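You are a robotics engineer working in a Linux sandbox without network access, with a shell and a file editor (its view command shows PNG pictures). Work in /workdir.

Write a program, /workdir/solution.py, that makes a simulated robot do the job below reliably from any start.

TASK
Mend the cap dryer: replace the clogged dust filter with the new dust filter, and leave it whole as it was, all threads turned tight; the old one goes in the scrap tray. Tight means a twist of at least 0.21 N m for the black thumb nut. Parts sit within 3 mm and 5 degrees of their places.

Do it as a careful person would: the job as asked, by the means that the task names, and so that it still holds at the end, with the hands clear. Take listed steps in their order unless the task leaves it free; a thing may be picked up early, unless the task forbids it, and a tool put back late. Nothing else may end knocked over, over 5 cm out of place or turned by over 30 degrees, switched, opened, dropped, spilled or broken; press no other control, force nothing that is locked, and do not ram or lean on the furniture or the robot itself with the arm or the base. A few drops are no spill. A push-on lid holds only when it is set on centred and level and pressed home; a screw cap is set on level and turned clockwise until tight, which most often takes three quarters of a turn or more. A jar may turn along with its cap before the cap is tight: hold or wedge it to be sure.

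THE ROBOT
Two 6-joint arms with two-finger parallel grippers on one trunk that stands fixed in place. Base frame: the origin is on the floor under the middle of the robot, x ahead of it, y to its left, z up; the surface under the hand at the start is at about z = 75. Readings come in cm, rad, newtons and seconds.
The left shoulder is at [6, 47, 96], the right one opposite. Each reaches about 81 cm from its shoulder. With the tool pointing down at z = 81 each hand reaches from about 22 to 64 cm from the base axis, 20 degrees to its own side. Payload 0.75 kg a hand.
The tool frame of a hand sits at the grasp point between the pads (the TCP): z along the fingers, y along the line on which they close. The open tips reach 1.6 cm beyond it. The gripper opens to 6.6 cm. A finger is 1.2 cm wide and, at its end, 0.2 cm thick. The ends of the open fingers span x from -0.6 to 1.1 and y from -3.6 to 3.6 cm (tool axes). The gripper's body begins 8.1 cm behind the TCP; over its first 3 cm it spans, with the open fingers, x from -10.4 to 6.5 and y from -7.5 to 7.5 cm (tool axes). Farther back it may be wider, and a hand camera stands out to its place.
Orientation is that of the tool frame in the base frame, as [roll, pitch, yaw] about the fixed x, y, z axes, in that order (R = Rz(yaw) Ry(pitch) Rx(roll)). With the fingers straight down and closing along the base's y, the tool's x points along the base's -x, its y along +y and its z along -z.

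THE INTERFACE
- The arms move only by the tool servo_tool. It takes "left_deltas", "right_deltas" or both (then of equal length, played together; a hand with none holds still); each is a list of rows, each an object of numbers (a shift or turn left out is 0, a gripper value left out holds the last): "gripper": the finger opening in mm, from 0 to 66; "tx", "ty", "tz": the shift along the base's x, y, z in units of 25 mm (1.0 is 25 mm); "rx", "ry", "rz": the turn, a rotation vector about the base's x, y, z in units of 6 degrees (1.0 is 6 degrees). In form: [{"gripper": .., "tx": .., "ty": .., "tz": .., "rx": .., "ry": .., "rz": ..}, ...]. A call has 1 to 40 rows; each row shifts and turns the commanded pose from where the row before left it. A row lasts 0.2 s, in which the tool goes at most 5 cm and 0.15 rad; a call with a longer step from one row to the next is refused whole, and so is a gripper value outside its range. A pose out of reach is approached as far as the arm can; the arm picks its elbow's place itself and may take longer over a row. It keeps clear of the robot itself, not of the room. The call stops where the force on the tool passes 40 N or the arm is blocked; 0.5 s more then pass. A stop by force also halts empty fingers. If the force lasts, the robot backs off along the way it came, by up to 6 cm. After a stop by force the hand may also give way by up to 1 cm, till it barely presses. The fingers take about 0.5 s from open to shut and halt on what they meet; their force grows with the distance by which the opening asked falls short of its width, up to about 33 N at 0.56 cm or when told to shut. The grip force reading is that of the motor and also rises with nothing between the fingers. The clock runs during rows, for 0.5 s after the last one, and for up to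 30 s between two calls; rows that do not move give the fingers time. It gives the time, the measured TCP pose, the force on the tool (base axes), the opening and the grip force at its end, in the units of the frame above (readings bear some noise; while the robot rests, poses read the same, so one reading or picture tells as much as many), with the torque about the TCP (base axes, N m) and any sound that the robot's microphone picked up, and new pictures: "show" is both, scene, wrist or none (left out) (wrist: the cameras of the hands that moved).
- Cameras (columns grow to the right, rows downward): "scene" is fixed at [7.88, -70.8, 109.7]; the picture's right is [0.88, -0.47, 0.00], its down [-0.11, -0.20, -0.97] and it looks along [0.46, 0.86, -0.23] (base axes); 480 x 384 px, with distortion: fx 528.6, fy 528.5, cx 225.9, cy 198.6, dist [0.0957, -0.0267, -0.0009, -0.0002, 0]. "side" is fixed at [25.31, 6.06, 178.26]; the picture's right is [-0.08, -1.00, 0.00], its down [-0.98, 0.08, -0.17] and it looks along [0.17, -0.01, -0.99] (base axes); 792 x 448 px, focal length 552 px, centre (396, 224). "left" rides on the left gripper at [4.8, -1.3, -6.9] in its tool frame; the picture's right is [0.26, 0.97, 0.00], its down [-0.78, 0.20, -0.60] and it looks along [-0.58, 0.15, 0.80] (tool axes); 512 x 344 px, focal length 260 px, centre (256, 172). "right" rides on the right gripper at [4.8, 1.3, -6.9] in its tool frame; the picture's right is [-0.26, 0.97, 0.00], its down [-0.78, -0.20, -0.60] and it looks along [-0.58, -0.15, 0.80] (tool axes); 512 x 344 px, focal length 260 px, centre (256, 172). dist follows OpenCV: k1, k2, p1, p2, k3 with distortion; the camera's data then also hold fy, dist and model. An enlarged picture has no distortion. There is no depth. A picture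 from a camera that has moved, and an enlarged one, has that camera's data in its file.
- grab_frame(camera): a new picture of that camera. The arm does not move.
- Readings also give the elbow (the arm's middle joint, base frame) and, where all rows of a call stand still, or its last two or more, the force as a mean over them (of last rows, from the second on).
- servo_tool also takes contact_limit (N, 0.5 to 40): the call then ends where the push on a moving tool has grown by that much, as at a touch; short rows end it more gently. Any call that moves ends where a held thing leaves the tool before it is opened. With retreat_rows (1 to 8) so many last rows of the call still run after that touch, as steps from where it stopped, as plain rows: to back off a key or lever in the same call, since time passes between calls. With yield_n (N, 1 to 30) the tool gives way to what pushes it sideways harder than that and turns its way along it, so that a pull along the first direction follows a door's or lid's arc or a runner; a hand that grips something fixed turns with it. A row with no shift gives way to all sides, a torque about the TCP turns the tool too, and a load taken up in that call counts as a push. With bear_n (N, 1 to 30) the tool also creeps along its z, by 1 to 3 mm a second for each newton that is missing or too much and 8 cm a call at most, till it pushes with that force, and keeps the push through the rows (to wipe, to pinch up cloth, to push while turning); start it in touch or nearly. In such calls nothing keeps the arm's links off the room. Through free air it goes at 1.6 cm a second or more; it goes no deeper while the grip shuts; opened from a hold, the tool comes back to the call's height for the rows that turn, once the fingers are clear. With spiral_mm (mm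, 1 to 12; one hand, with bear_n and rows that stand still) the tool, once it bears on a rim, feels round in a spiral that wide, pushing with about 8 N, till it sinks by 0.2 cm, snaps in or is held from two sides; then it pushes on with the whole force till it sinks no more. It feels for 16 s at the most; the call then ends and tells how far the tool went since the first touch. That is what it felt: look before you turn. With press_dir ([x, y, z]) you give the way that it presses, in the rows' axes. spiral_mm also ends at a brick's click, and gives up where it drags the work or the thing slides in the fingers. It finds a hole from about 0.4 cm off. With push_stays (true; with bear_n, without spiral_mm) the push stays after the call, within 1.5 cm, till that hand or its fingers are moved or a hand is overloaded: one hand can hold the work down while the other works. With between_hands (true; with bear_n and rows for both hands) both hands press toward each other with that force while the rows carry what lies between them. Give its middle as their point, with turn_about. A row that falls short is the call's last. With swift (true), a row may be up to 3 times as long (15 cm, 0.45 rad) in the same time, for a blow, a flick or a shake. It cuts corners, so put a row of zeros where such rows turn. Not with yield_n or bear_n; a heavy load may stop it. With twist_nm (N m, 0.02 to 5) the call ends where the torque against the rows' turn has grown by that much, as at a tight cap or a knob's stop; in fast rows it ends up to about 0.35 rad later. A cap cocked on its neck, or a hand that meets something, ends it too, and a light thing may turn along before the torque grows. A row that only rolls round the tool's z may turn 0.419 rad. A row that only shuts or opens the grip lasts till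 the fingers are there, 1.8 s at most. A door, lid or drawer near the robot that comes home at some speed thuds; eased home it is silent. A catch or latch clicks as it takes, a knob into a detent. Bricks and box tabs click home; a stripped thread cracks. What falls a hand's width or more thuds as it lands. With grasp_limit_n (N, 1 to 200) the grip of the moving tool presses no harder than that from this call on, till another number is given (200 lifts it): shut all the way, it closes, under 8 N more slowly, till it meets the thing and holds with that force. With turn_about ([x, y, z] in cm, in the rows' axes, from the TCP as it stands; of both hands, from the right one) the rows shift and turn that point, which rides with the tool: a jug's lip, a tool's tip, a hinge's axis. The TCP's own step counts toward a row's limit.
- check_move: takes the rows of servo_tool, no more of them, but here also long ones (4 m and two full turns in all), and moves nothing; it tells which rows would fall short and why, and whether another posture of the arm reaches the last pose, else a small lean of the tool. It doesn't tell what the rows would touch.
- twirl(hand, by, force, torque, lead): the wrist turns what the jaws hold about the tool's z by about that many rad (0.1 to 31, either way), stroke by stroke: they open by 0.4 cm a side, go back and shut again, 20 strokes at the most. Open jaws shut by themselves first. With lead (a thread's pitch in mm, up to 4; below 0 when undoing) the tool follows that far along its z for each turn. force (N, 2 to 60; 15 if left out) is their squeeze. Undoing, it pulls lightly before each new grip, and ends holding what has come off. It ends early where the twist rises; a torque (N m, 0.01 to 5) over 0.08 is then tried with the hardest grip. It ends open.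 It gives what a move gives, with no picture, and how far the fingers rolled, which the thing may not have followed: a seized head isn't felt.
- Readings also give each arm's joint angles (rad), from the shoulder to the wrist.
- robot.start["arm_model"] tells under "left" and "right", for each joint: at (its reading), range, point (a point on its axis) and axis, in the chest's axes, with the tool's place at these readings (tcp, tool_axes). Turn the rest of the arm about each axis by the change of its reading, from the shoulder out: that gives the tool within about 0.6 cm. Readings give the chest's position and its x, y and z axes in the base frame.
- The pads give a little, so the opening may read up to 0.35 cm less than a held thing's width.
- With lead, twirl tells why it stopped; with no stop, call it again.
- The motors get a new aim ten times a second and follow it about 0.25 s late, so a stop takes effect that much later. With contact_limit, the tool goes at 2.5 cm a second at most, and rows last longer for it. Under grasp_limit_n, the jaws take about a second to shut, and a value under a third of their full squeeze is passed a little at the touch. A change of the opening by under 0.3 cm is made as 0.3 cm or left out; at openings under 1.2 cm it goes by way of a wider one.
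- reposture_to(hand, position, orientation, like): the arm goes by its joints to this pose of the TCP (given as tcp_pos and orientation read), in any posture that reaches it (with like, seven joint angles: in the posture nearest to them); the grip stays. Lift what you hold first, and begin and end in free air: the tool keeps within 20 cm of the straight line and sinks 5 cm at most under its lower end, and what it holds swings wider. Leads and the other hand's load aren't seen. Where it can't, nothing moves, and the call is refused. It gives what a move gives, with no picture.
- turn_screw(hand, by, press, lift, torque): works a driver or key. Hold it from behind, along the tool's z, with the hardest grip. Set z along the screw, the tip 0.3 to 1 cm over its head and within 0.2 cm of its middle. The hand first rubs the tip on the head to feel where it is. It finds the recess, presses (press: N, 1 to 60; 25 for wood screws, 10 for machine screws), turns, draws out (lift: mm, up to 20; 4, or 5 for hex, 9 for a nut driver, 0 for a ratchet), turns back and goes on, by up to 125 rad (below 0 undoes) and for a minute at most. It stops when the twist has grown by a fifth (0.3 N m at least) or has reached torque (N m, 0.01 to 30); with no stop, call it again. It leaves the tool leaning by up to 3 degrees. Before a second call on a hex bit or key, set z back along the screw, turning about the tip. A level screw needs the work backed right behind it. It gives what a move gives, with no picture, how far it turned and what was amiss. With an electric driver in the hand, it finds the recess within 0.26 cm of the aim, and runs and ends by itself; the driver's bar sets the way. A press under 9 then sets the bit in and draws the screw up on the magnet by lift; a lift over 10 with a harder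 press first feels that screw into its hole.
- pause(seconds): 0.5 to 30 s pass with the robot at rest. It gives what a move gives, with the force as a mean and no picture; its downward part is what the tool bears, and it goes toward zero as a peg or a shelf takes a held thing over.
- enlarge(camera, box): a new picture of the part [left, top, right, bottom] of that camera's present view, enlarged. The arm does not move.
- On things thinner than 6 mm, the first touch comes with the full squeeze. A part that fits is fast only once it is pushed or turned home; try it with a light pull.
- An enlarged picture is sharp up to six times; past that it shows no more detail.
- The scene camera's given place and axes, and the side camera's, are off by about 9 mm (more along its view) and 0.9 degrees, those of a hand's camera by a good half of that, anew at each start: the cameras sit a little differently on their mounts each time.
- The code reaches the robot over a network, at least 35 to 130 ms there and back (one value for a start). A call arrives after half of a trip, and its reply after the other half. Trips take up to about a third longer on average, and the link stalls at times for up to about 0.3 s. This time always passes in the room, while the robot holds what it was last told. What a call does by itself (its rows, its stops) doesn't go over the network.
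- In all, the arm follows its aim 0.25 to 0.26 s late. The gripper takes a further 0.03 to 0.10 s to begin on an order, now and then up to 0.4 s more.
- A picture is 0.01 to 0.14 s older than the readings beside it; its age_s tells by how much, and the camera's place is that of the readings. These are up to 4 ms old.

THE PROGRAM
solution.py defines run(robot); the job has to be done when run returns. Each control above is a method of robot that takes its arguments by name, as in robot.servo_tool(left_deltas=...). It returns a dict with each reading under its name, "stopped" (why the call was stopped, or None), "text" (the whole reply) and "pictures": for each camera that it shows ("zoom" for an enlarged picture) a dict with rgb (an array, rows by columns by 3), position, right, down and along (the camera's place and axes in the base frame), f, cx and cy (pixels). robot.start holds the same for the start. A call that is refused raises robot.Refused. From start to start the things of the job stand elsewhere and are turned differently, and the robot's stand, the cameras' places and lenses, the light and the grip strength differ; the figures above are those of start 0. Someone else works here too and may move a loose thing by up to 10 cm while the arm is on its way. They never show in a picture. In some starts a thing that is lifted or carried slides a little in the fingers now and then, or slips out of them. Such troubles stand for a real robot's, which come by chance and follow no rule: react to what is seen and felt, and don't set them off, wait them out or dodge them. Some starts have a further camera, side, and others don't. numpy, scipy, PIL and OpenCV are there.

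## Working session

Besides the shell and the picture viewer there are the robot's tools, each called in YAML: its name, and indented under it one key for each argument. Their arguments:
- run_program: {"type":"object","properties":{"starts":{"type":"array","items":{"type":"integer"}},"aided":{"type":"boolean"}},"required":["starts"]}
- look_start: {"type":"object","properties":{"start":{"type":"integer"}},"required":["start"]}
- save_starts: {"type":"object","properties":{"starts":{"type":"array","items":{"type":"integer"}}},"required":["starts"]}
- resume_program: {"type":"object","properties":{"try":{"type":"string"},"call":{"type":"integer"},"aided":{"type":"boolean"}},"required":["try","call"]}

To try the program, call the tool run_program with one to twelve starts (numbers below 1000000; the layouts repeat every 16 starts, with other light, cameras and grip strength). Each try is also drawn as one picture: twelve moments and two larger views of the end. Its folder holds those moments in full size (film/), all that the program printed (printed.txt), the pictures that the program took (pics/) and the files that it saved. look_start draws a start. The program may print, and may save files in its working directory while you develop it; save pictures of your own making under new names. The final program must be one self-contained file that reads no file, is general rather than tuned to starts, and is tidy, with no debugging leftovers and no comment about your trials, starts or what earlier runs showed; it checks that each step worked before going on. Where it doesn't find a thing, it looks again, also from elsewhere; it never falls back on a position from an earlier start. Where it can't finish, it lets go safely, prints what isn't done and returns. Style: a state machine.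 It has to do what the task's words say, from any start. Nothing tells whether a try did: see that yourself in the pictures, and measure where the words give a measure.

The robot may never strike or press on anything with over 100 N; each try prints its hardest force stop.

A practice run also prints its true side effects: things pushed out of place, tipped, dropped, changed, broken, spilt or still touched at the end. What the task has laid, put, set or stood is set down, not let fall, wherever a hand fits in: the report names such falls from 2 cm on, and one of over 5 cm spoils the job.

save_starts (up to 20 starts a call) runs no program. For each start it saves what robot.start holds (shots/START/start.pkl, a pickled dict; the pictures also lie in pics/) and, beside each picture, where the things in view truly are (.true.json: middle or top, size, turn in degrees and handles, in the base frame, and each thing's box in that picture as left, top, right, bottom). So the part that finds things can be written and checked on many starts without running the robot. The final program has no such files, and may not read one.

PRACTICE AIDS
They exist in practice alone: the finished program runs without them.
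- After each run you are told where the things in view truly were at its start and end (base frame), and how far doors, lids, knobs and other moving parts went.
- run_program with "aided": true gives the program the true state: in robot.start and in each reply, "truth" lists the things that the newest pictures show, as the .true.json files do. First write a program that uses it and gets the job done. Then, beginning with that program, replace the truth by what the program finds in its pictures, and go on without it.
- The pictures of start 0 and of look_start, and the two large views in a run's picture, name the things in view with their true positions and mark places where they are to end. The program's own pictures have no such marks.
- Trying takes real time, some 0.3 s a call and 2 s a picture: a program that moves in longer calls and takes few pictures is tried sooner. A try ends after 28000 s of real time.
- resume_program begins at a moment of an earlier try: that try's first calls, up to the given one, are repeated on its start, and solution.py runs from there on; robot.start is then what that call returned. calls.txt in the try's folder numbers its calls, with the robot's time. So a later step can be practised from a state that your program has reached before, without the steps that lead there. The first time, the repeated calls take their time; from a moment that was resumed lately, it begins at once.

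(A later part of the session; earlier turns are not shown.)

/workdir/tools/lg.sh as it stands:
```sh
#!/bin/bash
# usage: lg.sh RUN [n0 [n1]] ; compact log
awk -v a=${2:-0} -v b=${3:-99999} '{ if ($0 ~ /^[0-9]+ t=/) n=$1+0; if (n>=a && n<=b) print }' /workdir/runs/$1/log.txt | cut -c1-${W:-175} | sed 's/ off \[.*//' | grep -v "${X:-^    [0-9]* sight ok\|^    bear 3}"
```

```bash
cd /workdir && X="bear 3" W=190 tools/lg.sh 052_start241 50 230 | head -110; ls runs/052_start241/v*.pkl | xargs -n1 basename | tr '\n' ' '
```

```text
57 t=100 real=143 SET_DOWN dome cage 
    59 inspect_hold 0.79/301 [ 0. -0. -0.] [-0.  -0.1  0. ] at [29.92  7.69 78.22] tilt 0.2 0.4s
    pressed [ 0.07 -0.06 -0.5 ] [-0.2 -0.  -0. ] part in dryer [-3.24 16.63 -0.06] F [-1.5  2.   6.3] 4.4s
62 t=108 real=151 RELEASE dome cage 
    67 find_loose 0.85/290 [-0.08  0.05  0.05] [0.  0.1 0. ] at [29.74  7.72 75.85] tilt 0.1 0.5s
67 t=112 real=155 CHOOSE dome cage 
67 t=112 real=155 CHOOSE first thumb nut 
67 t=112 real=155 UNSCREW first thumb nut 
    strokes left lean 11
    72 sight ok 0.76/121 tool rel [0.16 0.15 0.05] [ 0.1 -0.1 -0.4] dryer [46.13 12.37 75.92] 95.9
    75 sight ok 0.73/113 tool rel [-0.    0.02 -0.01] [-0.  -0.  -0.1] dryer [46.13 12.37 75.91] 96.0
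    wind [-0.4  3.  40.   0. ]  out 0.19 rise 0.00 nut-axis [0.01 0.01 0.18] [ 0.17 -0.08  0.  ] droop 0.15 t 143 
    wind [-0.8]  out 0.69 rise 0.02 nut-axis [-0.03 -0.27 -0.19] [-0.03 -0.27 -0.19] droop 0.36 t 164 
    wind [-0.8]  out 1.19 rise 0.08 nut-axis [-0.32  0.1   0.45] [-0.15  0.05  0.02] droop 0.46 t 178 
    wind [-0.8]  out 1.69 rise 0.11 nut-axis [-0.19  0.05  0.22] [-0.19  0.05  0.22] droop 0.57 t 192 
    105 sight ok 0.56/41 tool rel [-0.09  0.15  0.  ] [-0.   0.  -0.5] dryer [46.24 12.09 75.9 ] 95.7
    ! call 109 stopped in row 14 (left hand): the held thing left the tool; the commanded pose is now the measured one []
    wind [-0.8]  out 2.19 rise 0.18 nut-axis [-0.34 -0.19  0.25] [ 0.14 -0.06 -0.28] droop 0.57 t 208 STOPPED
    wind [-0.8]  out 2.69 rise 0.03 nut-axis [-0.25  0.26  0.57] [-0.3   0.14  0.26] droop 0.45 t 238 
    wind [-0.8]  out 3.19 rise 0.07 nut-axis [-0.21  0.04 -0.04] [-0.21  0.04 -0.04] droop 0.60 t 251 
    wind [-0.8]  out 3.69 rise 0.09 nut-axis [-0.19  0.1   0.36] [ 0.11 -0.12 -0.34] droop 0.53 t 270 
130 t=270 real=303 RECOVER first thumb nut !!!!!! the first thumb nut doesn't turn
132 t=273 real=304 SEARCH first thumb nut 
    137 sight ok 0.78/115 tool rel [-0.02  0.06  0.32] [-0.7  0.5  0. ] dryer [46.   12.06 75.94] 96.7
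    137 find_loose 0.90/93 [-0.19 -0.38  0.21] [ 0.1 -0.1  1.1] at [29.55  7.34 76.01] tilt 0.1 0.1s
    137 <genexpr> 0.79/42 [0.05 0.05 0.14] [ 0.2 -0.5  0. ] at [47.01  3.96 82.17] tilt 0.6 0.1s
    137 <genexpr> 0.61/34 [-0.29  0.11 -0.3 ] [-0.3  0.2  0. ] at [46.67  4.02 83.24] tilt 0.4 0.1s
137 t=279 real=311 CHOOSE first thumb nut 
137 t=279 real=311 UNSCREW first thumb nut 
    strokes left lean 11
    142 sight ok 0.59/94 tool rel [ 0.06 -0.01 -0.09] [-0.1 -0.1 -0.2] dryer [46.04 12.05 75.95] 96.6
    145 sight ok 0.55/86 tool rel [-0.01  0.03  0.01] [-0.1  0.  -0.1] dryer [46.05 12.04 75.95] 96.5
    wind [-0.4  3.  40.   0. ]  out 0.19 rise 0.09 nut-axis [ 0.27 -0.16 -0.2 ] [0.11 0.07 0.1 ] droop 0.15 t 311 
    wind [-0.8]  out 0.69 rise 0.11 nut-axis [ 0.21 -0.4  -0.34] [ 0.27 -0.35 -0.34] droop 0.38 t 331 
    wind [-0.8]  out 1.19 rise 0.18 nut-axis [-0.05 -0.29  0.53] [ 0.22 -0.32 -0.04] droop 0.39 t 344 
    wind [-0.8]  out 1.69 rise 0.20 nut-axis [-0.1  -0.21 -0.03] [-0.1  -0.21 -0.03] droop 0.45 t 358 
    wind [-0.8]  out 2.19 rise 0.25 nut-axis [-0.07 -0.15  0.17] [-0.07 -0.15  0.17] droop 0.57 t 372 
    180 sight ok 0.60/42 tool rel [ 0.04  0.13 -0.01] [ 0.  -0.  -0.2] dryer [46.18 11.67 75.95] 96.0
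    wind [-0.8]  out 2.69 rise 0.33 nut-axis [-0.21 -0.27  0.26] [-0.15 -0.14 -0.06] droop 0.57 t 388 
    wind [-0.8]  out 3.19 rise 0.36 nut-axis [-0.01 -0.05  0.03] [-0.01 -0.05  0.03] droop 0.52 t 401 
    wind [-0.8]  out 3.69 rise 0.39 nut-axis [-0.1  -0.23 -0.07] [-0.1  -0.23 -0.07] droop 0.50 t 415 
    wind [-0.8]  out 4.19 rise 0.39 nut-axis [-0.15 -0.24 -0.06] [-0.15 -0.24 -0.06] droop 0.37 t 428 
    wind [-0.8]  out 4.69 rise 0.38 nut-axis [-0.05 -0.23 -0.26] [-0.05 -0.23 -0.26] droop 0.34 t 440 
    198 sight ok 0.57/41 tool rel [0.11 0.56 0.  ] [-0.   0.  -1.8] dryer [46.46 11.57 75.95] 97.9
    wind [-0.8]  out 5.19 rise 0.38 nut-axis [-0.39  0.1  -0.06] [-0.39  0.1  -0.06] droop 0.31 t 453 
    wind [-0.8]  out 5.69 rise 0.36 nut-axis [-0.34  0.23 -0.09] [-0.34  0.23 -0.09] droop 0.55 t 466 
202 t=466 real=463 DRAW_OFF first thumb nut 
    204 see_nut 0.14/12 [-0.2   0.02 -0.15] [-0.  -0.1 -0. ] at [47.45  3.19 82.16] tilt 0.1 0.1s
    see_nut failed 0.13095238095238096
204 t=466 real=466 RECOVER first thumb nut !!!!!! the first thumb nut doesn't show on its stud
206 t=470 real=469 SEARCH first thumb nut 
    211 sight ok 0.86/127 tool rel [-0.09 -0.06  0.14] [-0.3  0.3  0. ] dryer [46.51 11.28 75.95] 98.0
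    211 find_loose 0.89/77 [ 0.29 -0.08  0.11] [ 0.2 -0.2 -0.7] at [29.84  7.26 75.91] tilt 0.3 0.1s
    211 <genexpr> 0.50/28 [0.7  0.12 0.25] [-0.2  0.6  0. ] at [48.36  3.29 82.56] tilt 0.7 0.1s
    211 <genexpr> 0.40/23 [0.31 0.13 0.04] [-0.5  0.5  0. ] at [47.97  3.3  83.84] tilt 0.7 0.1s
    216 sight ok 0.83/195 tool rel [-0.21  0.01 -0.2 ] [-0.3 -0.2 -0.4] dryer [46.49 11.29 75.93] 98.2
    216 find_loose 0.75/76 [-0.02 -0.03 -0.03] [-0.1 -0.4 -0.1] at [29.82  7.23 75.77] tilt 0.4 0.2s
    216 <genexpr> 0.32/14 [ 0.62 -0.59  0.  ] [ 0.1  0.  -0. ] at [48.29  2.58 82.29] tilt 0.1 0.1s
    216 <genexpr> 0.36/17 [0.37 0.6  0.01] [-0.1 -0.1 -0. ] at [48.03  3.78 83.8 ] tilt 0.2 0.1s
    219 sight ok 0.84/173 tool rel [-0.02  0.07  0.08] [0.1 0.1 0.3] dryer [46.5  11.29 75.93] 98.2
    219 find_loose 0.81/148 [ 0.14 -0.11 -0.06] [ 0.  -0.3  0.3] at [29.96  7.11 75.74] tilt 0.3 0.4s
    219 <genexpr> 0.56/23 [ 0.27 -0.01 -0.06] [ 0.  -0.2  0. ] at [47.94  3.16 82.23] tilt 0.2 0.1s
    219 <genexpr> 0.46/19 [-0.07  0.43 -0.06] [-0.1 -0.2  0. ] at [47.6   3.6  83.73] tilt 0.3 0.1s
    219 find_loose 0.45/19 [20.49 -3.71  0.03] [ 0. -0. -0.] at [68.14 -0.54 75.83] tilt 0.1 0.2s
    219 find_loose 0.76/32 [ 16.21 -19.24  -0.07] [-0.1 -0.2 -0. ] at [ 63.86 -16.08  81.23] tilt 0.2 0.3s
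    223 sight ok 0.75/76 tool rel [ 0.16  0.04 -0.15] [-0.1 -0.4 -0.1] dryer [46.54 11.29 75.94] 98.0
    223 find_loose 0.00/0 [0. 0. 0.] [0. 0. 0.] at [29.96  7.11 75.8 ] tilt 0.0 0.2s
    223 find_loose 0.00/0 [0. 0. 0.] [0. 0. 0.] at [29.96  7.11 75.8 ] tilt 0.0 0.6s
    223 <genexpr> 0.50/2 [ 0.42 -0.21 -0.02] [-0.1  0.  -0. ] at [48.1   2.95 82.27] tilt 0.1 0.0s
    223 <genexpr> 1.00/2 [0.62 0.64 0.03] [ 0.1 -0.1  0. ] at [48.31  3.81 83.82] tilt 0.1 0.0s
    223 find_loose 0.52/22 [ 9.18 -6.38 -0.03] [ 0.1 -0.  -0. ] at [70.84 -3.22 75.77] tilt 0.1 0.1s
    223 find_loose 0.52/22 [ 5.87 -1.4  -0.  ] [-0.  -0.1 -0. ] at [67.52  1.76 81.3 ] tilt 0.1 0.1s
    228 sight ok 0.79/143 tool rel [-0.05 -0.02  0.07] [0.  0.1 0.1] dryer [46.55 11.28 75.95] 98.0
    228 find_loose 0.82/27 [-0.1   0.06 -0.03] [-0.1 -0.1 -0.5] at [29.86  7.17 75.77] tilt 0.2 0.2s
    228 find_loose 0.82/27 [-0.1   0.06 -0.03] [-0.1 -0.1 -0.5] at [29.86  7.17 75.77] tilt 0.2 0.5s
    228 <genexpr> 0.36/12 [-0.08  0.12 -0.08] [-0.3  0.   0. ] at [47.61  3.28 82.23] tilt 0.3 0.1s
    228 <genexpr> 0.28/11 [ 0.8   0.55 -0.59] [-0.8  0.9 -0. ] at [48.49  3.71 83.22] tilt 1.2 0.1s
    228 find_loose 0.83/5 [-3.26 -6.96 -0.02] [-0.  0.  0.] at [51.39  8.33 75.78] tilt 0.0 0.1s
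    228 find_loose 0.33/14 [ 10.37 -11.78  -0.  ] [ 0.  0. -0.] at [65.02  3.51 81.3 ] tilt 0.0 0.2s
    233 sight ok 0.75/153 tool rel [-0.03 -0.1  -0.03] [ 0.1  0.  -0.1] dryer [46.55 11.28 75.96] 98.0
    233 find_loose 0.72/303 [-0.05  0.09 -0.07] [-0.  -0.3 -0.7] at [29.91  7.2  75.73] tilt 0.3 0.3s
    233 <genexpr> 0.00/0 [0. 0. 0.] [ 0. -0. -0.] at [47.69  3.16 82.31] tilt 0.0 0.1s
    233 <genexpr> 0.00/0 [-0. -0. -0.] [ 0. -0.  0.] at [47.68  3.16 83.81] tilt 0.0 0.1s
    233 find_loose 1.00/2 [ 0.61  0.06 -0.02] [-0.   0.2  0. ] at [41.27 15.35 75.78] tilt 0.2 0.1s
    233 find_loose 0.40/19 [-6.95 -7.98 -0.02] [ 0.3  0.  -0. ] at [33.7   7.31 81.28] tilt 0.3 0.1s
    236 sight ok 0.92/45 tool rel [-0.01  0.    0.02] [0.  0.1 0.2] dryer [46.55 11.28 75.95] 98.0
    236 find_loose 0.80/300 [ 0.03  0.02 -0.05] [-0.3 -0.2  0.1] at [29.94  7.22 75.75] tilt 0.3 0.4s
    236 <genexpr> 0.00/0 [0. 0. 0.] [0. 0. 0.] at [47.69  3.16 82.31] tilt 0.0 0.0s
    236 <genexpr> 0.00/0 [0. 0. 0.] [0. 0. 0.] at [47.69  3.16 83.81] tilt 0.0 0.0s
    236 find_loose 0.33/8 [-9.32  4.    0.02] [ 0.  -0.1  0. ] at [24.34  7.17 75.82] tilt 0.1 0.1s
    236 find_loose 0.53/8 [-4.02  3.57  0.02] [ 0. -0. -0.] at [29.63  6.73 81.32] tilt 0.1 0.2s
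    239 sight ok 0.80/33 tool rel [-0.02 -0.09  0.  ] [-0.1  0.  -0.1] dryer [46.56 11.28 75.95] 97.9
    239 find_loose 0.92/122 [ 0.08  0.1  -0.09] [-0.2 -0.4  0. ] at [30.02  7.32 75.71] tilt 0.5 0.2s
    239 <genexpr> 0.41/20 [-0.39 -0.33  0.04] [-0.2  0.4  0. ] at [47.3   2.82 82.35] tilt 0.4 0.1s
    239 <genexpr> 0.28/14 [ 0.28 -0.47 -0.01] [ 0.7  0.3 -0. ] at [47.97  2.69 83.79] tilt 0.8 0.1s
    239 find_loose 0.38/16 [  5.54 -10.15  -0.01] [-0.  -0.1  0. ] at [ 46.19 -19.11  75.79] tilt 0.1 0.1s
    239 find_loose 0.33/13 [ 7.71 11.83  0.01] [0. 0. 0.] at [48.36  2.88 81.31] tilt 0.0 0.2s
    242 sight ok 0.87/90 tool rel [ 0.02  0.12 -0.06] [ 0.1 -0.1  0.3] dryer [46.56 11.27 75.97] 97.9
    242 find_loose 0.00/0 [0. 0. 0.] [0. 0. 0.] at [30.02  7.32 75.8 ] tilt 0.0 0.4s
    242 find_loose 0.60/6 [10.43  0.76 -0.04] [ 0.1 -0.2  0.6] at [40.45  8.08 75.76] tilt 0.2 1.1s
    242 <genexpr> 0.38/18 [-0.3   0.16 -0.14] [-0.4 -0.3  0. ] at [47.39  3.32 82.18] tilt 0.5 0.2s
    242 <genexpr> 0.41/20 [0.01 0.58 0.05] [-0.  -0.1 -0. ] at [47.71  3.73 83.88] tilt 0.1 0.2s
    242 find_loose 1.00/3 [-2.12 10.    0.01] [ 0. -0. -0.] at [52.53  1.05 75.81] tilt 0.0 0.2s
    242 find_loose 0.55/23 [ 9.   -5.9   0.01] [-0.1 -0.1  0. ] at [ 63.66 -14.86  81.31] tilt 0.1 0.1s
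    247 sight ok 0.85/62 tool rel [ 0.04  0.1  -0.02] [ 0.3 -0.1 -0.1] dryer [46.57 11.27 75.96] 97.9
    247 find_loose 0.00/0 [0. 0. 0.] [0. 0. 0.] at [30.02  7.32 75.8 ] tilt 0.0 0.1s
    247 find_loose 0.00/0 [0. 0. 0.] [0. 0. 0.] at [30.02  7.32 75.8 ] tilt 0.0 0.3s
    247 <genexpr> 0.00/0 [0. 0. 0.] [0. 0. 0.] at [47.69  3.15 82.32] tilt 0.0 0.0s
    247 <genexpr> 0.00/0 [0. 0. 0.] [0. 0. 0.] at [47.69  3.15 83.82] tilt 0.0 0.0s
    247 find_loose 0.37/7 [-10.79  -7.07   0.  ] [ 0.1 -0.  -0. ] at [50.86 20.34 75.8 ] tilt 0.1 0.2s
v0012.pkl v0015.pkl v0025.pkl v0028.pkl v0032.pkl v0035.pkl v0040.pkl v0047.pkl v0059.pkl v0067.pkl v0072.pkl v0075.pkl v0080.pkl v0085.pkl v0089.pkl v0094.pkl v0097.pkl v0102.pkl v0105.pkl v0112.pkl v0117.pkl v0123.pkl v0126.pkl v0137.pkl v0142.pkl v0145.pkl v0150.pkl v0155.pkl v0159.pkl v0164.pkl v0170.pkl v0174.pkl v0177.pkl v0180.pkl v0186.pkl v0189.pkl v0192.pkl v0195.pkl v0198.pkl v0201.pkl v0204.pkl v0211.pkl v0216.pkl v0219.pkl v0223.pkl v0228.pkl v0233.pkl v0236.pkl v0239.pkl v0242.pkl v0247.pkl v0250.pkl v0253.pkl v0256.pkl v0259.pkl v0262.pkl v0266.pkl v0269.pkl v0274.pkl 
```

```bash
cd /workdir && W=170 tools/lg.sh 052_start246 60 135 | head -50; echo; W=170 tools/lg.sh 052_start237 425 500 | head -50; cat /tmp/q1.py
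```

```text
60 t=104 real=132 RELEASE dome cage 
    65 find_loose 0.89/306 [-0.07  0.04 -0.03] [0.  0.  0.1] at [30.75 -8.2  75.77] tilt 0.1 0.7s
65 t=109 real=136 CHOOSE dome cage 
65 t=109 real=136 CHOOSE first thumb nut 
65 t=109 real=136 UNSCREW first thumb nut 
    strokes right lean 17
    wind [-0.4  3.  40.   0. ]  out 0.19 rise 0.00 nut-axis [ 0.17 -0.03  0.15] [ 0.17 -0.03  0.15] droop 0.27 t 146 
    wind [-0.8]  out 0.69 rise 0.06 nut-axis [0.35 0.09 0.22] [-0.09  0.24 -0.17] droop 0.53 t 162 
    wind [-0.8]  out 1.19 rise 0.08 nut-axis [ 0.09 -0.49  0.56] [-0.19 -0.02 -0.15] droop 0.60 t 177 
    wind [-0.8]  out 1.69 rise 0.11 nut-axis [ 0.05 -0.51  0.28] [-0.16 -0.14  0.13] droop 0.17 t 198 
    wind [-0.8]  out 2.19 rise 0.10 nut-axis [ 0.34 -2.07 -0.85] [ 0.34 -1.78 -0.84] droop -0.17 t 219 
    see_nut failed 0.9333333333333333
109 t=220 real=253 RECOVER first thumb nut !!!!!! the first thumb nut doesn't show on its stud
111 t=224 real=258 SEARCH first thumb nut 
    114 find_loose 0.84/100 [-0.47 -0.04 -0.01] [ 0.1 -0.4 -0.1] at [30.28 -8.24 75.79] tilt 0.4 0.2s
    114 <genexpr> 0.78/43 [0.02 0.   0.05] [0.2 0.5 0. ] at [47.03  0.6  82.06] tilt 0.5 0.1s
    114 <genexpr> 0.64/37 [ 0.24 -0.19 -0.23] [-0.2 -0.3  0. ] at [47.25  0.4  83.28] tilt 0.3 0.1s
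114 t=226 real=264 CHOOSE first thumb nut 
114 t=226 real=264 UNSCREW first thumb nut 
    strokes right lean 14
    wind [-0.4  3.  40.   0. ]  out 2.38 rise 0.10 nut-axis [ 0.21 -0.14 -0.11] [ 0.11 -0.12  0.32] droop 0.25 t 249 
    wind [-0.8]  out 2.88 rise 0.12 nut-axis [ 0.08 -0.08  0.27] [ 0.08 -0.08  0.27] droop 0.58 t 265 
    wind [-0.8]  out 3.38 rise 0.14 nut-axis [-0.03 -0.24  0.7 ] [-0.2  -0.12  0.09] droop 0.60 t 280 
    ! call 147 stopped in row 30 (right hand): the held thing left the tool; the commanded pose is now the measured one []
    wind [-0.8]  out 3.88 rise 0.16 nut-axis [-0.26 -0.59  0.41] [-0.06 -0.34  0.11] droop 0.60 t 300 STOPPED

425 t=852 real=780 LIFT clogged dust filter 
    429 inspect_hold 0.94/189 [ 0.04 -0.05  0.06] [ 0.1  0.1 -0. ] at [41.15 29.37 88.67] tilt 0.5 0.2s
429 t=857 real=787 CARRY clogged dust filter 
436 t=873 real=796 SET_DOWN clogged dust filter 
    438 inspect_hold 0.91/181 [-0.02  0.03  0.01] [ 0.4  0.3 -0. ] at [45.36 -5.98 81.23] tilt 0.5 0.2s
441 t=877 real=800 RECOVER clogged dust filter !!!!!! the tray isn't where it was
441 t=877 real=800 BACK_OFF clogged dust filter 
    444 inspect_hold 0.90/181 [ 0.03 -0.03 -0.01] [-0.3 -0.3 -0. ] at [45.79 -6.6  95.91] tilt 8.1 0.3s
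444 t=880 real=802 CARRY clogged dust filter 
450 t=890 real=808 SET_DOWN clogged dust filter 
    452 inspect_hold 0.90/179 [-0.02  0.02  0.02] [ 0.3  0.2 -0. ] at [45.41 -6.1  81.15] tilt 0.3 0.2s
455 t=895 real=811 RECOVER clogged dust filter !!!!!! the tray isn't where it was
455 t=895 real=811 BACK_OFF clogged dust filter 
    458 inspect_hold 0.90/181 [ 0.03 -0.02 -0.01] [-0.3 -0.3  0. ] at [45.84 -6.96 95.51] tilt 8.1 0.2s
458 t=897 real=813 CARRY clogged dust filter 
464 t=908 real=820 SET_DOWN clogged dust filter 
    466 inspect_hold 0.89/178 [-0.02  0.02  0.02] [ 0.2  0.3 -0. ] at [45.6  -6.16 81.37] tilt 0.4 0.2s
469 t=913 real=824 RECOVER clogged dust filter !!!!!! the tray isn't where it was
469 t=913 real=824 BACK_OFF clogged dust filter 
    472 inspect_hold 0.89/177 [ 0.02 -0.02 -0.01] [-0.3 -0.3  0. ] at [45.94 -6.75 95.4 ] tilt 8.4 0.3s
472 t=915 real=826 CARRY clogged dust filter 
481 t=935 real=838 SET_DOWN clogged dust filter 
    483 inspect_hold 0.90/176 [-0.   -0.01 -0.01] [ 0.1 -0.1  0. ] at [27.26 38.96 78.29] tilt 0.5 0.2s
    pressed [-0.02  0.06 -0.62] [0.2 0.1 0. ] part in dryer [15.37  7.58  0.04] F [ 0.7 -0.9  6.7] 4.4s
486 t=942 real=844 RELEASE clogged dust filter 
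    491 find_loose 0.92/153 [ 0.05 -0.04  0.08] [ 0.   0.2 -0. ] at [27.15 39.03 75.88] tilt 0.2 0.5s
491 t=947 real=848 CHOOSE clogged dust filter 
491 t=947 real=848 LOOK_ROUND clogged dust filter 
    495 find_loose 0.92/156 [-0.19 -0.01  0.1 ] [-0.1  0.1 -0. ] at [43.1   9.69 75.9 ] tilt 0.2 0.3s
    495 find_loose 0.77/158 [-0.25  0.05  0.03] [-0.1 -0.4 -0.2] at [28.64 -0.21 75.83] tilt 0.4 0.3s
495 t=954 real=852 PLAN clogged dust filter 
495 t=954 real=852 APPROACH clogged dust filter left -> TRAY lean 25
    499 find_loose 0.96/132 [ 0.07 -0.08  0.14] [-0.2 -0.1  0. ] at [27.21 38.95 75.94] tilt 0.2 0.4s
    502 find_loose 0.87/167 [0.01 0.01 0.14] [-0.2 -0.1  0. ] at [27.22 38.96 75.94] tilt 0.2 0.4s
exec(open('/workdir/dev/off.py').read())
run=sys.argv[1]; ims=[]
for n in sys.argv[2:]:
    v,j=load('/workdir/runs/%s/v%04d.pkl'%(run,int(n)))
    im=cv2.resize(bright(v.rgb,1.7),None,fx=1.4,fy=1.4,interpolation=cv2.INTER_CUBIC); cv2.putText(im,n,(5,20),0,.7,(0,255,255),2); ims.append(im)
sheet(ims)
```

```bash
cd /workdir; wc -l src/*.py; grep -n "def " src/j_job.py
```

```text
   106 src/a_math.py
   191 src/b_solids.py
   236 src/c_vision.py
    76 src/d_hand.py
    66 src/e_chain.py
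   197 src/f_arm.py
    80 src/g_belief.py
   184 src/h_parts.py
   300 src/i_plan.py
   783 src/j_job.py
  2219 total
19:def teal_spots(view):
27:def is_red(warmth, purple):
31:def is_wood(warmth, purple):
35:def levelled(T, z=BOARD_TOP):
40:    def __init__(self, robot):
53:    def run(self):
63:    def note(self, trouble):
67:    def part(self):
72:    def travel(self, goal, opening=None):
82:    def rest(self):
85:    def use(self, arm):
90:    def look_from_above(self, point, height, used, either_arm=False):
101:    def sight_dryer(self, view, radius=0.0, turns=(0.0,), but=None, insist=False):
111:    def find_dryer(self, view):
131:    def find_loose(self, view, part, guess, radius):
142:    def try_tilts(self, view, fit):
151:    def find_on_seat(self, view, part, rises=(0.0,)):
163:    def find_bulky_parts(self, view):
175:    def hood_offset(self, view):
183:    def find_tray(self, views, guess, radius):
193:    def find_board(self, views):
199:    def tray_has_moved(self, view, distance):
208:    def observe(self, radius, view=None):
222:    def inspect_hold(self):
242:    def survey(self):
264:    def take_stock(self, views):
274:    def choose(self):
284:    def look_round(self):
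302:    def plan(self):
310:    def make_room(self):
320:    def grasp_pose(self, rise=0.0):
323:    def approach(self):
332:    def grasp(self):
346:    def lift(self):
361:    def carry(self):
377:    def set_down(self):
391:    def peek(self):
402:    def seat(self):
406:        def at(height):
409:        def guide():
412:        def off():
415:        def seen_off():
420:        def seated(within):
452:    def let_go(self):
457:    def release(self):
477:    def stroke_pose(self, roll=0.0, rise=0.0):
481:    def straddle(self):
494:    def see_nut(self):
506:    def centre_on_nut(self, roll, play=0.0):
524:    def wind(self, sweep, count=4, force=LIGHT_GRIP, play=0.4, keep_hold=False):
540:    def leave_nut(self):
545:    def way_home(self):
548:    def has_crept(self):
554:    def haul_back(self):
573:    def unscrew(self):
588:    def draw_off(self):
611:    def swing_back(self):
615:    def comes_off(self):
627:    def dryer_hangs(self):
642:    def screw(self):
658:    def start_nut_anew(self):
666:    def wrench(self):
683:    def tighten(self):
703:    def recover(self):
716:    def back_off(self):
730:    def search(self):
752:    def give_up(self):
773:    def finish(self):
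782:def run(robot):
```

```bash
cd /workdir; X="bear 3" W=170 tools/lg.sh 052_start241 | head -150
```

```text
0 t=0 real=0 SURVEY dome cage 
    mount 0.91 [ 0.42 -0.39 -0.47] [-0.   0.1  0.2]
    12 find_dryer 0.17/83 [ 0.02  0.23 -0.09] [ 1.5 -0.4 -0.9] at [45.52 25.9  75.71] tilt 1.5 0.6s
    12 find_dryer 0.71/292 [ 0.69  0.35 -0.47] [ 3.4 -0.2  4.4] at [45.83 14.52 75.33] tilt 3.4 0.5s
    12 find_dryer 0.06/21 [-0.16 -0.46 -0.21] [ 7.5  1.2 -2.4] at [31.25 12.6  75.59] tilt 7.6 0.6s
    12 find_dryer 0.18/13 [ 0.   -0.13 -0.12] [0.9 0.1 0.2] at [30.67 35.55 75.68] tilt 0.9 0.2s
    12 find_dryer 0.07/27 [-0.12 -0.27  0.04] [ 4.   2.5 -0.6] at [31.29 13.9  75.84] tilt 4.7 0.7s
    12 find_dryer 0.71/293 [ 0.49  0.21 -0.47] [ 0.4 -1.4  4.4] at [45.83 14.52 75.33] tilt 3.4 0.6s
    12 find_dryer 0.33/149 [ 0.76  0.43 -0.5 ] [ 0.2 -0.9 -4.8] at [43.52 14.37 75.3 ] tilt 7.6 0.5s
    12 find_dryer 0.28/106 [-0.19  0.68  0.02] [0.9 1.1 7.6] at [48.48 12.04 75.82] tilt 8.3 0.5s
    12 sight ok 0.71/295 tool rel [ 1.74 -0.2   0.59] [0.3 3.4 0. ] dryer [45.98 12.51 75.79] 93.8
    12 sight ok 0.71/292 tool rel [ 0.01  0.   -0.03] [ 0.  0. -0.] dryer [45.96 12.48 75.8 ] 93.4
    15 sight ok 0.71/271 tool rel [ 0.24 -0.2  -0.07] [-1.1  1.  -0.4] dryer [45.86 12.29 75.85] 95.1
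    mount 0.90 [ 0.36 -0.15 -0.3 ] [-0.1  0.   0.1]
    25 sight ok 0.66/270 tool rel [0.55 0.43 0.11] [-0.8 -2.3  2.7] dryer [46.04 12.48 75.88] 95.3
    28 sight ok 0.78/59 tool rel [-0.02  0.07  0.04] [ 0.  -0.1  0.2] dryer [46.06 12.5  75.89] 95.4
    28 find_loose 0.43/16 [-7.71 25.83 -0.02] [ 0.1  0.1 -0. ] at [32.69 26.03 75.78] tilt 0.2 0.6s
    28 find_loose 1.00/103 [-8.24 26.96  0.11] [ 0.6  0.2 -0. ] at [32.16 27.16 75.91] tilt 0.6 0.7s
    28 find_loose 0.40/32 [ 28.32 -18.77   0.04] [-0.1 -0.1 -0. ] at [ 68.72 -18.57  75.84] tilt 0.1 0.7s
    28 find_loose 0.00/0 [-0.19 -0.07  0.02] [ 0.  -0.1  0. ] at [40.21  0.13 75.82] tilt 0.1 0.5s
28 t=48 real=93 CHOOSE dome cage 
28 t=48 real=93 LOOK_ROUND dome cage 
28 t=48 real=93 PLAN dome cage 
29 t=59 real=102 APPROACH dome cage left -> BOARD lean 10
    32 sight ok 0.78/302 tool rel [-0.07  0.02 -0.15] [ 0.1 -0.  -0.2] dryer [46.05 12.5  75.9 ] 95.4
    35 sight ok 0.82/300 tool rel [-0.02 -0.02  0.02] [ 0.  0. -0.] dryer [46.07 12.48 75.91] 95.4
35 t=69 real=115 GRASP dome cage 
    40 sight ok 0.75/265 tool rel [-0.02 -0.01  0.  ] [-0.  0.  0.] dryer [46.08 12.46 75.93] 95.4
43 t=78 real=123 LIFT dome cage 
    47 inspect_hold 0.79/302 [-0.05 -0.08  0.03] [-0.3  0.2 -0. ] at [46.15 12.52 95.87] tilt 0.5 0.4s
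47 t=82 real=129 CARRY dome cage 
57 t=100 real=143 SET_DOWN dome cage 
    59 inspect_hold 0.79/301 [ 0. -0. -0.] [-0.  -0.1  0. ] at [29.92  7.69 78.22] tilt 0.2 0.4s
    pressed [ 0.07 -0.06 -0.5 ] [-0.2 -0.  -0. ] part in dryer [-3.24 16.63 -0.06] F [-1.5  2.   6.3] 4.4s
62 t=108 real=151 RELEASE dome cage 
    67 find_loose 0.85/290 [-0.08  0.05  0.05] [0.  0.1 0. ] at [29.74  7.72 75.85] tilt 0.1 0.5s
67 t=112 real=155 CHOOSE dome cage 
67 t=112 real=155 CHOOSE first thumb nut 
67 t=112 real=155 UNSCREW first thumb nut 
    strokes left lean 11
    72 sight ok 0.76/121 tool rel [0.16 0.15 0.05] [ 0.1 -0.1 -0.4] dryer [46.13 12.37 75.92] 95.9
    75 sight ok 0.73/113 tool rel [-0.    0.02 -0.01] [-0.  -0.  -0.1] dryer [46.13 12.37 75.91] 96.0
    wind [-0.4  3.  40.   0. ]  out 0.19 rise 0.00 nut-axis [0.01 0.01 0.18] [ 0.17 -0.08  0.  ] droop 0.15 t 143 
    wind [-0.8]  out 0.69 rise 0.02 nut-axis [-0.03 -0.27 -0.19] [-0.03 -0.27 -0.19] droop 0.36 t 164 
    wind [-0.8]  out 1.19 rise 0.08 nut-axis [-0.32  0.1   0.45] [-0.15  0.05  0.02] droop 0.46 t 178 
    wind [-0.8]  out 1.69 rise 0.11 nut-axis [-0.19  0.05  0.22] [-0.19  0.05  0.22] droop 0.57 t 192 
    105 sight ok 0.56/41 tool rel [-0.09  0.15  0.  ] [-0.   0.  -0.5] dryer [46.24 12.09 75.9 ] 95.7
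    ! call 109 stopped in row 14 (left hand): the held thing left the tool; the commanded pose is now the measured one []
    wind [-0.8]  out 2.19 rise 0.18 nut-axis [-0.34 -0.19  0.25] [ 0.14 -0.06 -0.28] droop 0.57 t 208 STOPPED
    wind [-0.8]  out 2.69 rise 0.03 nut-axis [-0.25  0.26  0.57] [-0.3   0.14  0.26] droop 0.45 t 238 
    wind [-0.8]  out 3.19 rise 0.07 nut-axis [-0.21  0.04 -0.04] [-0.21  0.04 -0.04] droop 0.60 t 251 
    wind [-0.8]  out 3.69 rise 0.09 nut-axis [-0.19  0.1   0.36] [ 0.11 -0.12 -0.34] droop 0.53 t 270 
130 t=270 real=303 RECOVER first thumb nut !!!!!! the first thumb nut doesn't turn
132 t=273 real=304 SEARCH first thumb nut 
    137 sight ok 0.78/115 tool rel [-0.02  0.06  0.32] [-0.7  0.5  0. ] dryer [46.   12.06 75.94] 96.7
    137 find_loose 0.90/93 [-0.19 -0.38  0.21] [ 0.1 -0.1  1.1] at [29.55  7.34 76.01] tilt 0.1 0.1s
    137 <genexpr> 0.79/42 [0.05 0.05 0.14] [ 0.2 -0.5  0. ] at [47.01  3.96 82.17] tilt 0.6 0.1s
    137 <genexpr> 0.61/34 [-0.29  0.11 -0.3 ] [-0.3  0.2  0. ] at [46.67  4.02 83.24] tilt 0.4 0.1s
137 t=279 real=311 CHOOSE first thumb nut 
137 t=279 real=311 UNSCREW first thumb nut 
    strokes left lean 11
    142 sight ok 0.59/94 tool rel [ 0.06 -0.01 -0.09] [-0.1 -0.1 -0.2] dryer [46.04 12.05 75.95] 96.6
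    145 sight ok 0.55/86 tool rel [-0.01  0.03  0.01] [-0.1  0.  -0.1] dryer [46.05 12.04 75.95] 96.5
    wind [-0.4  3.  40.   0. ]  out 0.19 rise 0.09 nut-axis [ 0.27 -0.16 -0.2 ] [0.11 0.07 0.1 ] droop 0.15 t 311 
    wind [-0.8]  out 0.69 rise 0.11 nut-axis [ 0.21 -0.4  -0.34] [ 0.27 -0.35 -0.34] droop 0.38 t 331 
    wind [-0.8]  out 1.19 rise 0.18 nut-axis [-0.05 -0.29  0.53] [ 0.22 -0.32 -0.04] droop 0.39 t 344 
    wind [-0.8]  out 1.69 rise 0.20 nut-axis [-0.1  -0.21 -0.03] [-0.1  -0.21 -0.03] droop 0.45 t 358 
    wind [-0.8]  out 2.19 rise 0.25 nut-axis [-0.07 -0.15  0.17] [-0.07 -0.15  0.17] droop 0.57 t 372 
    180 sight ok 0.60/42 tool rel [ 0.04  0.13 -0.01] [ 0.  -0.  -0.2] dryer [46.18 11.67 75.95] 96.0
    wind [-0.8]  out 2.69 rise 0.33 nut-axis [-0.21 -0.27  0.26] [-0.15 -0.14 -0.06] droop 0.57 t 388 
    wind [-0.8]  out 3.19 rise 0.36 nut-axis [-0.01 -0.05  0.03] [-0.01 -0.05  0.03] droop 0.52 t 401 
    wind [-0.8]  out 3.69 rise 0.39 nut-axis [-0.1  -0.23 -0.07] [-0.1  -0.23 -0.07] droop 0.50 t 415 
    wind [-0.8]  out 4.19 rise 0.39 nut-axis [-0.15 -0.24 -0.06] [-0.15 -0.24 -0.06] droop 0.37 t 428 
    wind [-0.8]  out 4.69 rise 0.38 nut-axis [-0.05 -0.23 -0.26] [-0.05 -0.23 -0.26] droop 0.34 t 440 
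    198 sight ok 0.57/41 tool rel [0.11 0.56 0.  ] [-0.   0.  -1.8] dryer [46.46 11.57 75.95] 97.9
    wind [-0.8]  out 5.19 rise 0.38 nut-axis [-0.39  0.1  -0.06] [-0.39  0.1  -0.06] droop 0.31 t 453 
    wind [-0.8]  out 5.69 rise 0.36 nut-axis [-0.34  0.23 -0.09] [-0.34  0.23 -0.09] droop 0.55 t 466 
202 t=466 real=463 DRAW_OFF first thumb nut 
    204 see_nut 0.14/12 [-0.2   0.02 -0.15] [-0.  -0.1 -0. ] at [47.45  3.19 82.16] tilt 0.1 0.1s
    see_nut failed 0.13095238095238096
204 t=466 real=466 RECOVER first thumb nut !!!!!! the first thumb nut doesn't show on its stud
206 t=470 real=469 SEARCH first thumb nut 
    211 sight ok 0.86/127 tool rel [-0.09 -0.06  0.14] [-0.3  0.3  0. ] dryer [46.51 11.28 75.95] 98.0
    211 find_loose 0.89/77 [ 0.29 -0.08  0.11] [ 0.2 -0.2 -0.7] at [29.84  7.26 75.91] tilt 0.3 0.1s
    211 <genexpr> 0.50/28 [0.7  0.12 0.25] [-0.2  0.6  0. ] at [48.36  3.29 82.56] tilt 0.7 0.1s
    211 <genexpr> 0.40/23 [0.31 0.13 0.04] [-0.5  0.5  0. ] at [47.97  3.3  83.84] tilt 0.7 0.1s
    216 sight ok 0.83/195 tool rel [-0.21  0.01 -0.2 ] [-0.3 -0.2 -0.4] dryer [46.49 11.29 75.93] 98.2
    216 find_loose 0.75/76 [-0.02 -0.03 -0.03] [-0.1 -0.4 -0.1] at [29.82  7.23 75.77] tilt 0.4 0.2s
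    216 <genexpr> 0.32/14 [ 0.62 -0.59  0.  ] [ 0.1  0.  -0. ] at [48.29  2.58 82.29] tilt 0.1 0.1s
    216 <genexpr> 0.36/17 [0.37 0.6  0.01] [-0.1 -0.1 -0. ] at [48.03  3.78 83.8 ] tilt 0.2 0.1s
    219 sight ok 0.84/173 tool rel [-0.02  0.07  0.08] [0.1 0.1 0.3] dryer [46.5  11.29 75.93] 98.2
    219 find_loose 0.81/148 [ 0.14 -0.11 -0.06] [ 0.  -0.3  0.3] at [29.96  7.11 75.74] tilt 0.3 0.4s
    219 <genexpr> 0.56/23 [ 0.27 -0.01 -0.06] [ 0.  -0.2  0. ] at [47.94  3.16 82.23] tilt 0.2 0.1s
    219 <genexpr> 0.46/19 [-0.07  0.43 -0.06] [-0.1 -0.2  0. ] at [47.6   3.6  83.73] tilt 0.3 0.1s
    219 find_loose 0.45/19 [20.49 -3.71  0.03] [ 0. -0. -0.] at [68.14 -0.54 75.83] tilt 0.1 0.2s
    219 find_loose 0.76/32 [ 16.21 -19.24  -0.07] [-0.1 -0.2 -0. ] at [ 63.86 -16.08  81.23] tilt 0.2 0.3s
    223 sight ok 0.75/76 tool rel [ 0.16  0.04 -0.15] [-0.1 -0.4 -0.1] dryer [46.54 11.29 75.94] 98.0
    223 find_loose 0.00/0 [0. 0. 0.] [0. 0. 0.] at [29.96  7.11 75.8 ] tilt 0.0 0.2s
    223 find_loose 0.00/0 [0. 0. 0.] [0. 0. 0.] at [29.96  7.11 75.8 ] tilt 0.0 0.6s
    223 <genexpr> 0.50/2 [ 0.42 -0.21 -0.02] [-0.1  0.  -0. ] at [48.1   2.95 82.27] tilt 0.1 0.0s
    223 <genexpr> 1.00/2 [0.62 0.64 0.03] [ 0.1 -0.1  0. ] at [48.31  3.81 83.82] tilt 0.1 0.0s
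    223 find_loose 0.52/22 [ 9.18 -6.38 -0.03] [ 0.1 -0.  -0. ] at [70.84 -3.22 75.77] tilt 0.1 0.1s
    223 find_loose 0.52/22 [ 5.87 -1.4  -0.  ] [-0.  -0.1 -0. ] at [67.52  1.76 81.3 ] tilt 0.1 0.1s
    228 sight ok 0.79/143 tool rel [-0.05 -0.02  0.07] [0.  0.1 0.1] dryer [46.55 11.28 75.95] 98.0
    228 find_loose 0.82/27 [-0.1   0.06 -0.03] [-0.1 -0.1 -0.5] at [29.86  7.17 75.77] tilt 0.2 0.2s
    228 find_loose 0.82/27 [-0.1   0.06 -0.03] [-0.1 -0.1 -0.5] at [29.86  7.17 75.77] tilt 0.2 0.5s
    228 <genexpr> 0.36/12 [-0.08  0.12 -0.08] [-0.3  0.   0. ] at [47.61  3.28 82.23] tilt 0.3 0.1s
    228 <genexpr> 0.28/11 [ 0.8   0.55 -0.59] [-0.8  0.9 -0. ] at [48.49  3.71 83.22] tilt 1.2 0.1s
    228 find_loose 0.83/5 [-3.26 -6.96 -0.02] [-0.  0.  0.] at [51.39  8.33 75.78] tilt 0.0 0.1s
    228 find_loose 0.33/14 [ 10.37 -11.78  -0.  ] [ 0.  0. -0.] at [65.02  3.51 81.3 ] tilt 0.0 0.2s
    233 sight ok 0.75/153 tool rel [-0.03 -0.1  -0.03] [ 0.1  0.  -0.1] dryer [46.55 11.28 75.96] 98.0
    233 find_loose 0.72/303 [-0.05  0.09 -0.07] [-0.  -0.3 -0.7] at [29.91  7.2  75.73] tilt 0.3 0.3s
    233 <genexpr> 0.00/0 [0. 0. 0.] [ 0. -0. -0.] at [47.69  3.16 82.31] tilt 0.0 0.1s
    233 <genexpr> 0.00/0 [-0. -0. -0.] [ 0. -0.  0.] at [47.68  3.16 83.81] tilt 0.0 0.1s
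    233 find_loose 1.00/2 [ 0.61  0.06 -0.02] [-0.   0.2  0. ] at [41.27 15.35 75.78] tilt 0.2 0.1s
    233 find_loose 0.40/19 [-6.95 -7.98 -0.02] [ 0.3  0.  -0. ] at [33.7   7.31 81.28] tilt 0.3 0.1s
    236 sight ok 0.92/45 tool rel [-0.01  0.    0.02] [0.  0.1 0.2] dryer [46.55 11.28 75.95] 98.0
    236 find_loose 0.80/300 [ 0.03  0.02 -0.05] [-0.3 -0.2  0.1] at [29.94  7.22 75.75] tilt 0.3 0.4s
    236 <genexpr> 0.00/0 [0. 0. 0.] [0. 0. 0.] at [47.69  3.16 82.31] tilt 0.0 0.0s
    236 <genexpr> 0.00/0 [0. 0. 0.] [0. 0. 0.] at [47.69  3.16 83.81] tilt 0.0 0.0s
    236 find_loose 0.33/8 [-9.32  4.    0.02] [ 0.  -0.1  0. ] at [24.34  7.17 75.82] tilt 0.1 0.1s
    236 find_loose 0.53/8 [-4.02  3.57  0.02] [ 0. -0. -0.] at [29.63  6.73 81.32] tilt 0.1 0.2s
    239 sight ok 0.80/33 tool rel [-0.02 -0.09  0.  ] [-0.1  0.  -0.1] dryer [46.56 11.28 75.95] 97.9
    239 find_loose 0.92/122 [ 0.08  0.1  -0.09] [-0.2 -0.4  0. ] at [30.02  7.32 75.71] tilt 0.5 0.2s
    239 <genexpr> 0.41/20 [-0.39 -0.33  0.04] [-0.2  0.4  0. ] at [47.3   2.82 82.35] tilt 0.4 0.1s
    239 <genexpr> 0.28/14 [ 0.28 -0.47 -0.01] [ 0.7  0.3 -0. ] at [47.97  2.69 83.79] tilt 0.8 0.1s
    239 find_loose 0.38/16 [  5.54 -10.15  -0.01] [-0.  -0.1  0. ] at [ 46.19 -19.11  75.79] tilt 0.1 0.1s
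    239 find_loose 0.33/13 [ 7.71 11.83  0.01] [0. 0. 0.] at [48.36  2.88 81.31] tilt 0.0 0.2s
    242 sight ok 0.87/90 tool rel [ 0.02  0.12 -0.06] [ 0.1 -0.1  0.3] dryer [46.56 11.27 75.97] 97.9
    242 find_loose 0.00/0 [0. 0. 0.] [0. 0. 0.] at [30.02  7.32 75.8 ] tilt 0.0 0.4s
    242 find_loose 0.60/6 [10.43  0.76 -0.04] [ 0.1 -0.2  0.6] at [40.45  8.08 75.76] tilt 0.2 1.1s
    242 <genexpr> 0.38/18 [-0.3   0.16 -0.14] [-0.4 -0.3  0. ] at [47.39  3.32 82.18] tilt 0.5 0.2s
    242 <genexpr> 0.41/20 [0.01 0.58 0.05] [-0.  -0.1 -0. ] at [47.71  3.73 83.88] tilt 0.1 0.2s
    242 find_loose 1.00/3 [-2.12 10.    0.01] [ 0. -0. -0.] at [52.53  1.05 75.81] tilt 0.0 0.2s
    242 find_loose 0.55/23 [ 9.   -5.9   0.01] [-0.1 -0.1  0. ] at [ 63.66 -14.86  81.31] tilt 0.1 0.1s
    247 sight ok 0.85/62 tool rel [ 0.04  0.1  -0.02] [ 0.3 -0.1 -0.1] dryer [46.57 11.27 75.96] 97.9
    247 find_loose 0.00/0 [0. 0. 0.] [0. 0. 0.] at [30.02  7.32 75.8 ] tilt 0.0 0.1s
    247 find_loose 0.00/0 [0. 0. 0.] [0. 0. 0.] at [30.02  7.32 75.8 ] tilt 0.0 0.3s
    247 <genexpr> 0.00/0 [0. 0. 0.] [0. 0. 0.] at [47.69  3.15 82.32] tilt 0.0 0.0s
    247 <genexpr> 0.00/0 [0. 0. 0.] [0. 0. 0.] at [47.69  3.15 83.82] tilt 0.0 0.0s
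    247 find_loose 0.37/7 [-10.79  -7.07   0.  ] [ 0.1 -0.  -0. ] at [50.86 20.34 75.8 ] tilt 0.1 0.2s
    247 find_loose 0.38/10 [  0.78 -11.75   0.01] [ 0. -0.  0.] at [62.44 15.66 81.31] tilt 0.1 0.3s
    250 sight ok 0.92/73 tool rel [-0.02 -0.12  0.1 ] [-0.1  0.2  0. ] dryer [46.57 11.27 75.96] 97.9
    250 find_loose 0.92/24 [-0.07 -0.14  0.07] [ 0.2 -0.  -0.2] at [29.94  7.18 75.87] tilt 0.2 0.4s
    250 find_loose 0.92/24 [-0.07 -0.14  0.07] [ 0.2 -0.  -0.2] at [29.94  7.18 75.87] tilt 0.2 0.8s
    250 <genexpr> 0.00/0 [0. 0. 0.] [0. 0. 0.] at [47.7   3.15 82.32] tilt 0.0 0.0s
    250 <genexpr> 0.00/0 [0. 0. 0.] [0. 0. 0.] at [47.7   3.15 83.82] tilt 0.0 0.0s
    250 find_loose 1.00/6 [  1.94 -10.03   0.03] [-0.  0. -0.] at [49.59 21.13 75.83] tilt 0.0 0.2s
    250 find_loose 0.46/21 [-11.83  -4.17  -0.01] [-0.1 -0.  -0. ] at [35.83 26.99 81.29] tilt 0.1 0.2s
    253 sight ok 0.93/114 tool rel [-0.03 -0.03  0.  ] [-0.1 -0.  -0.2] dryer [46.56 11.27 75.98] 97.9
```

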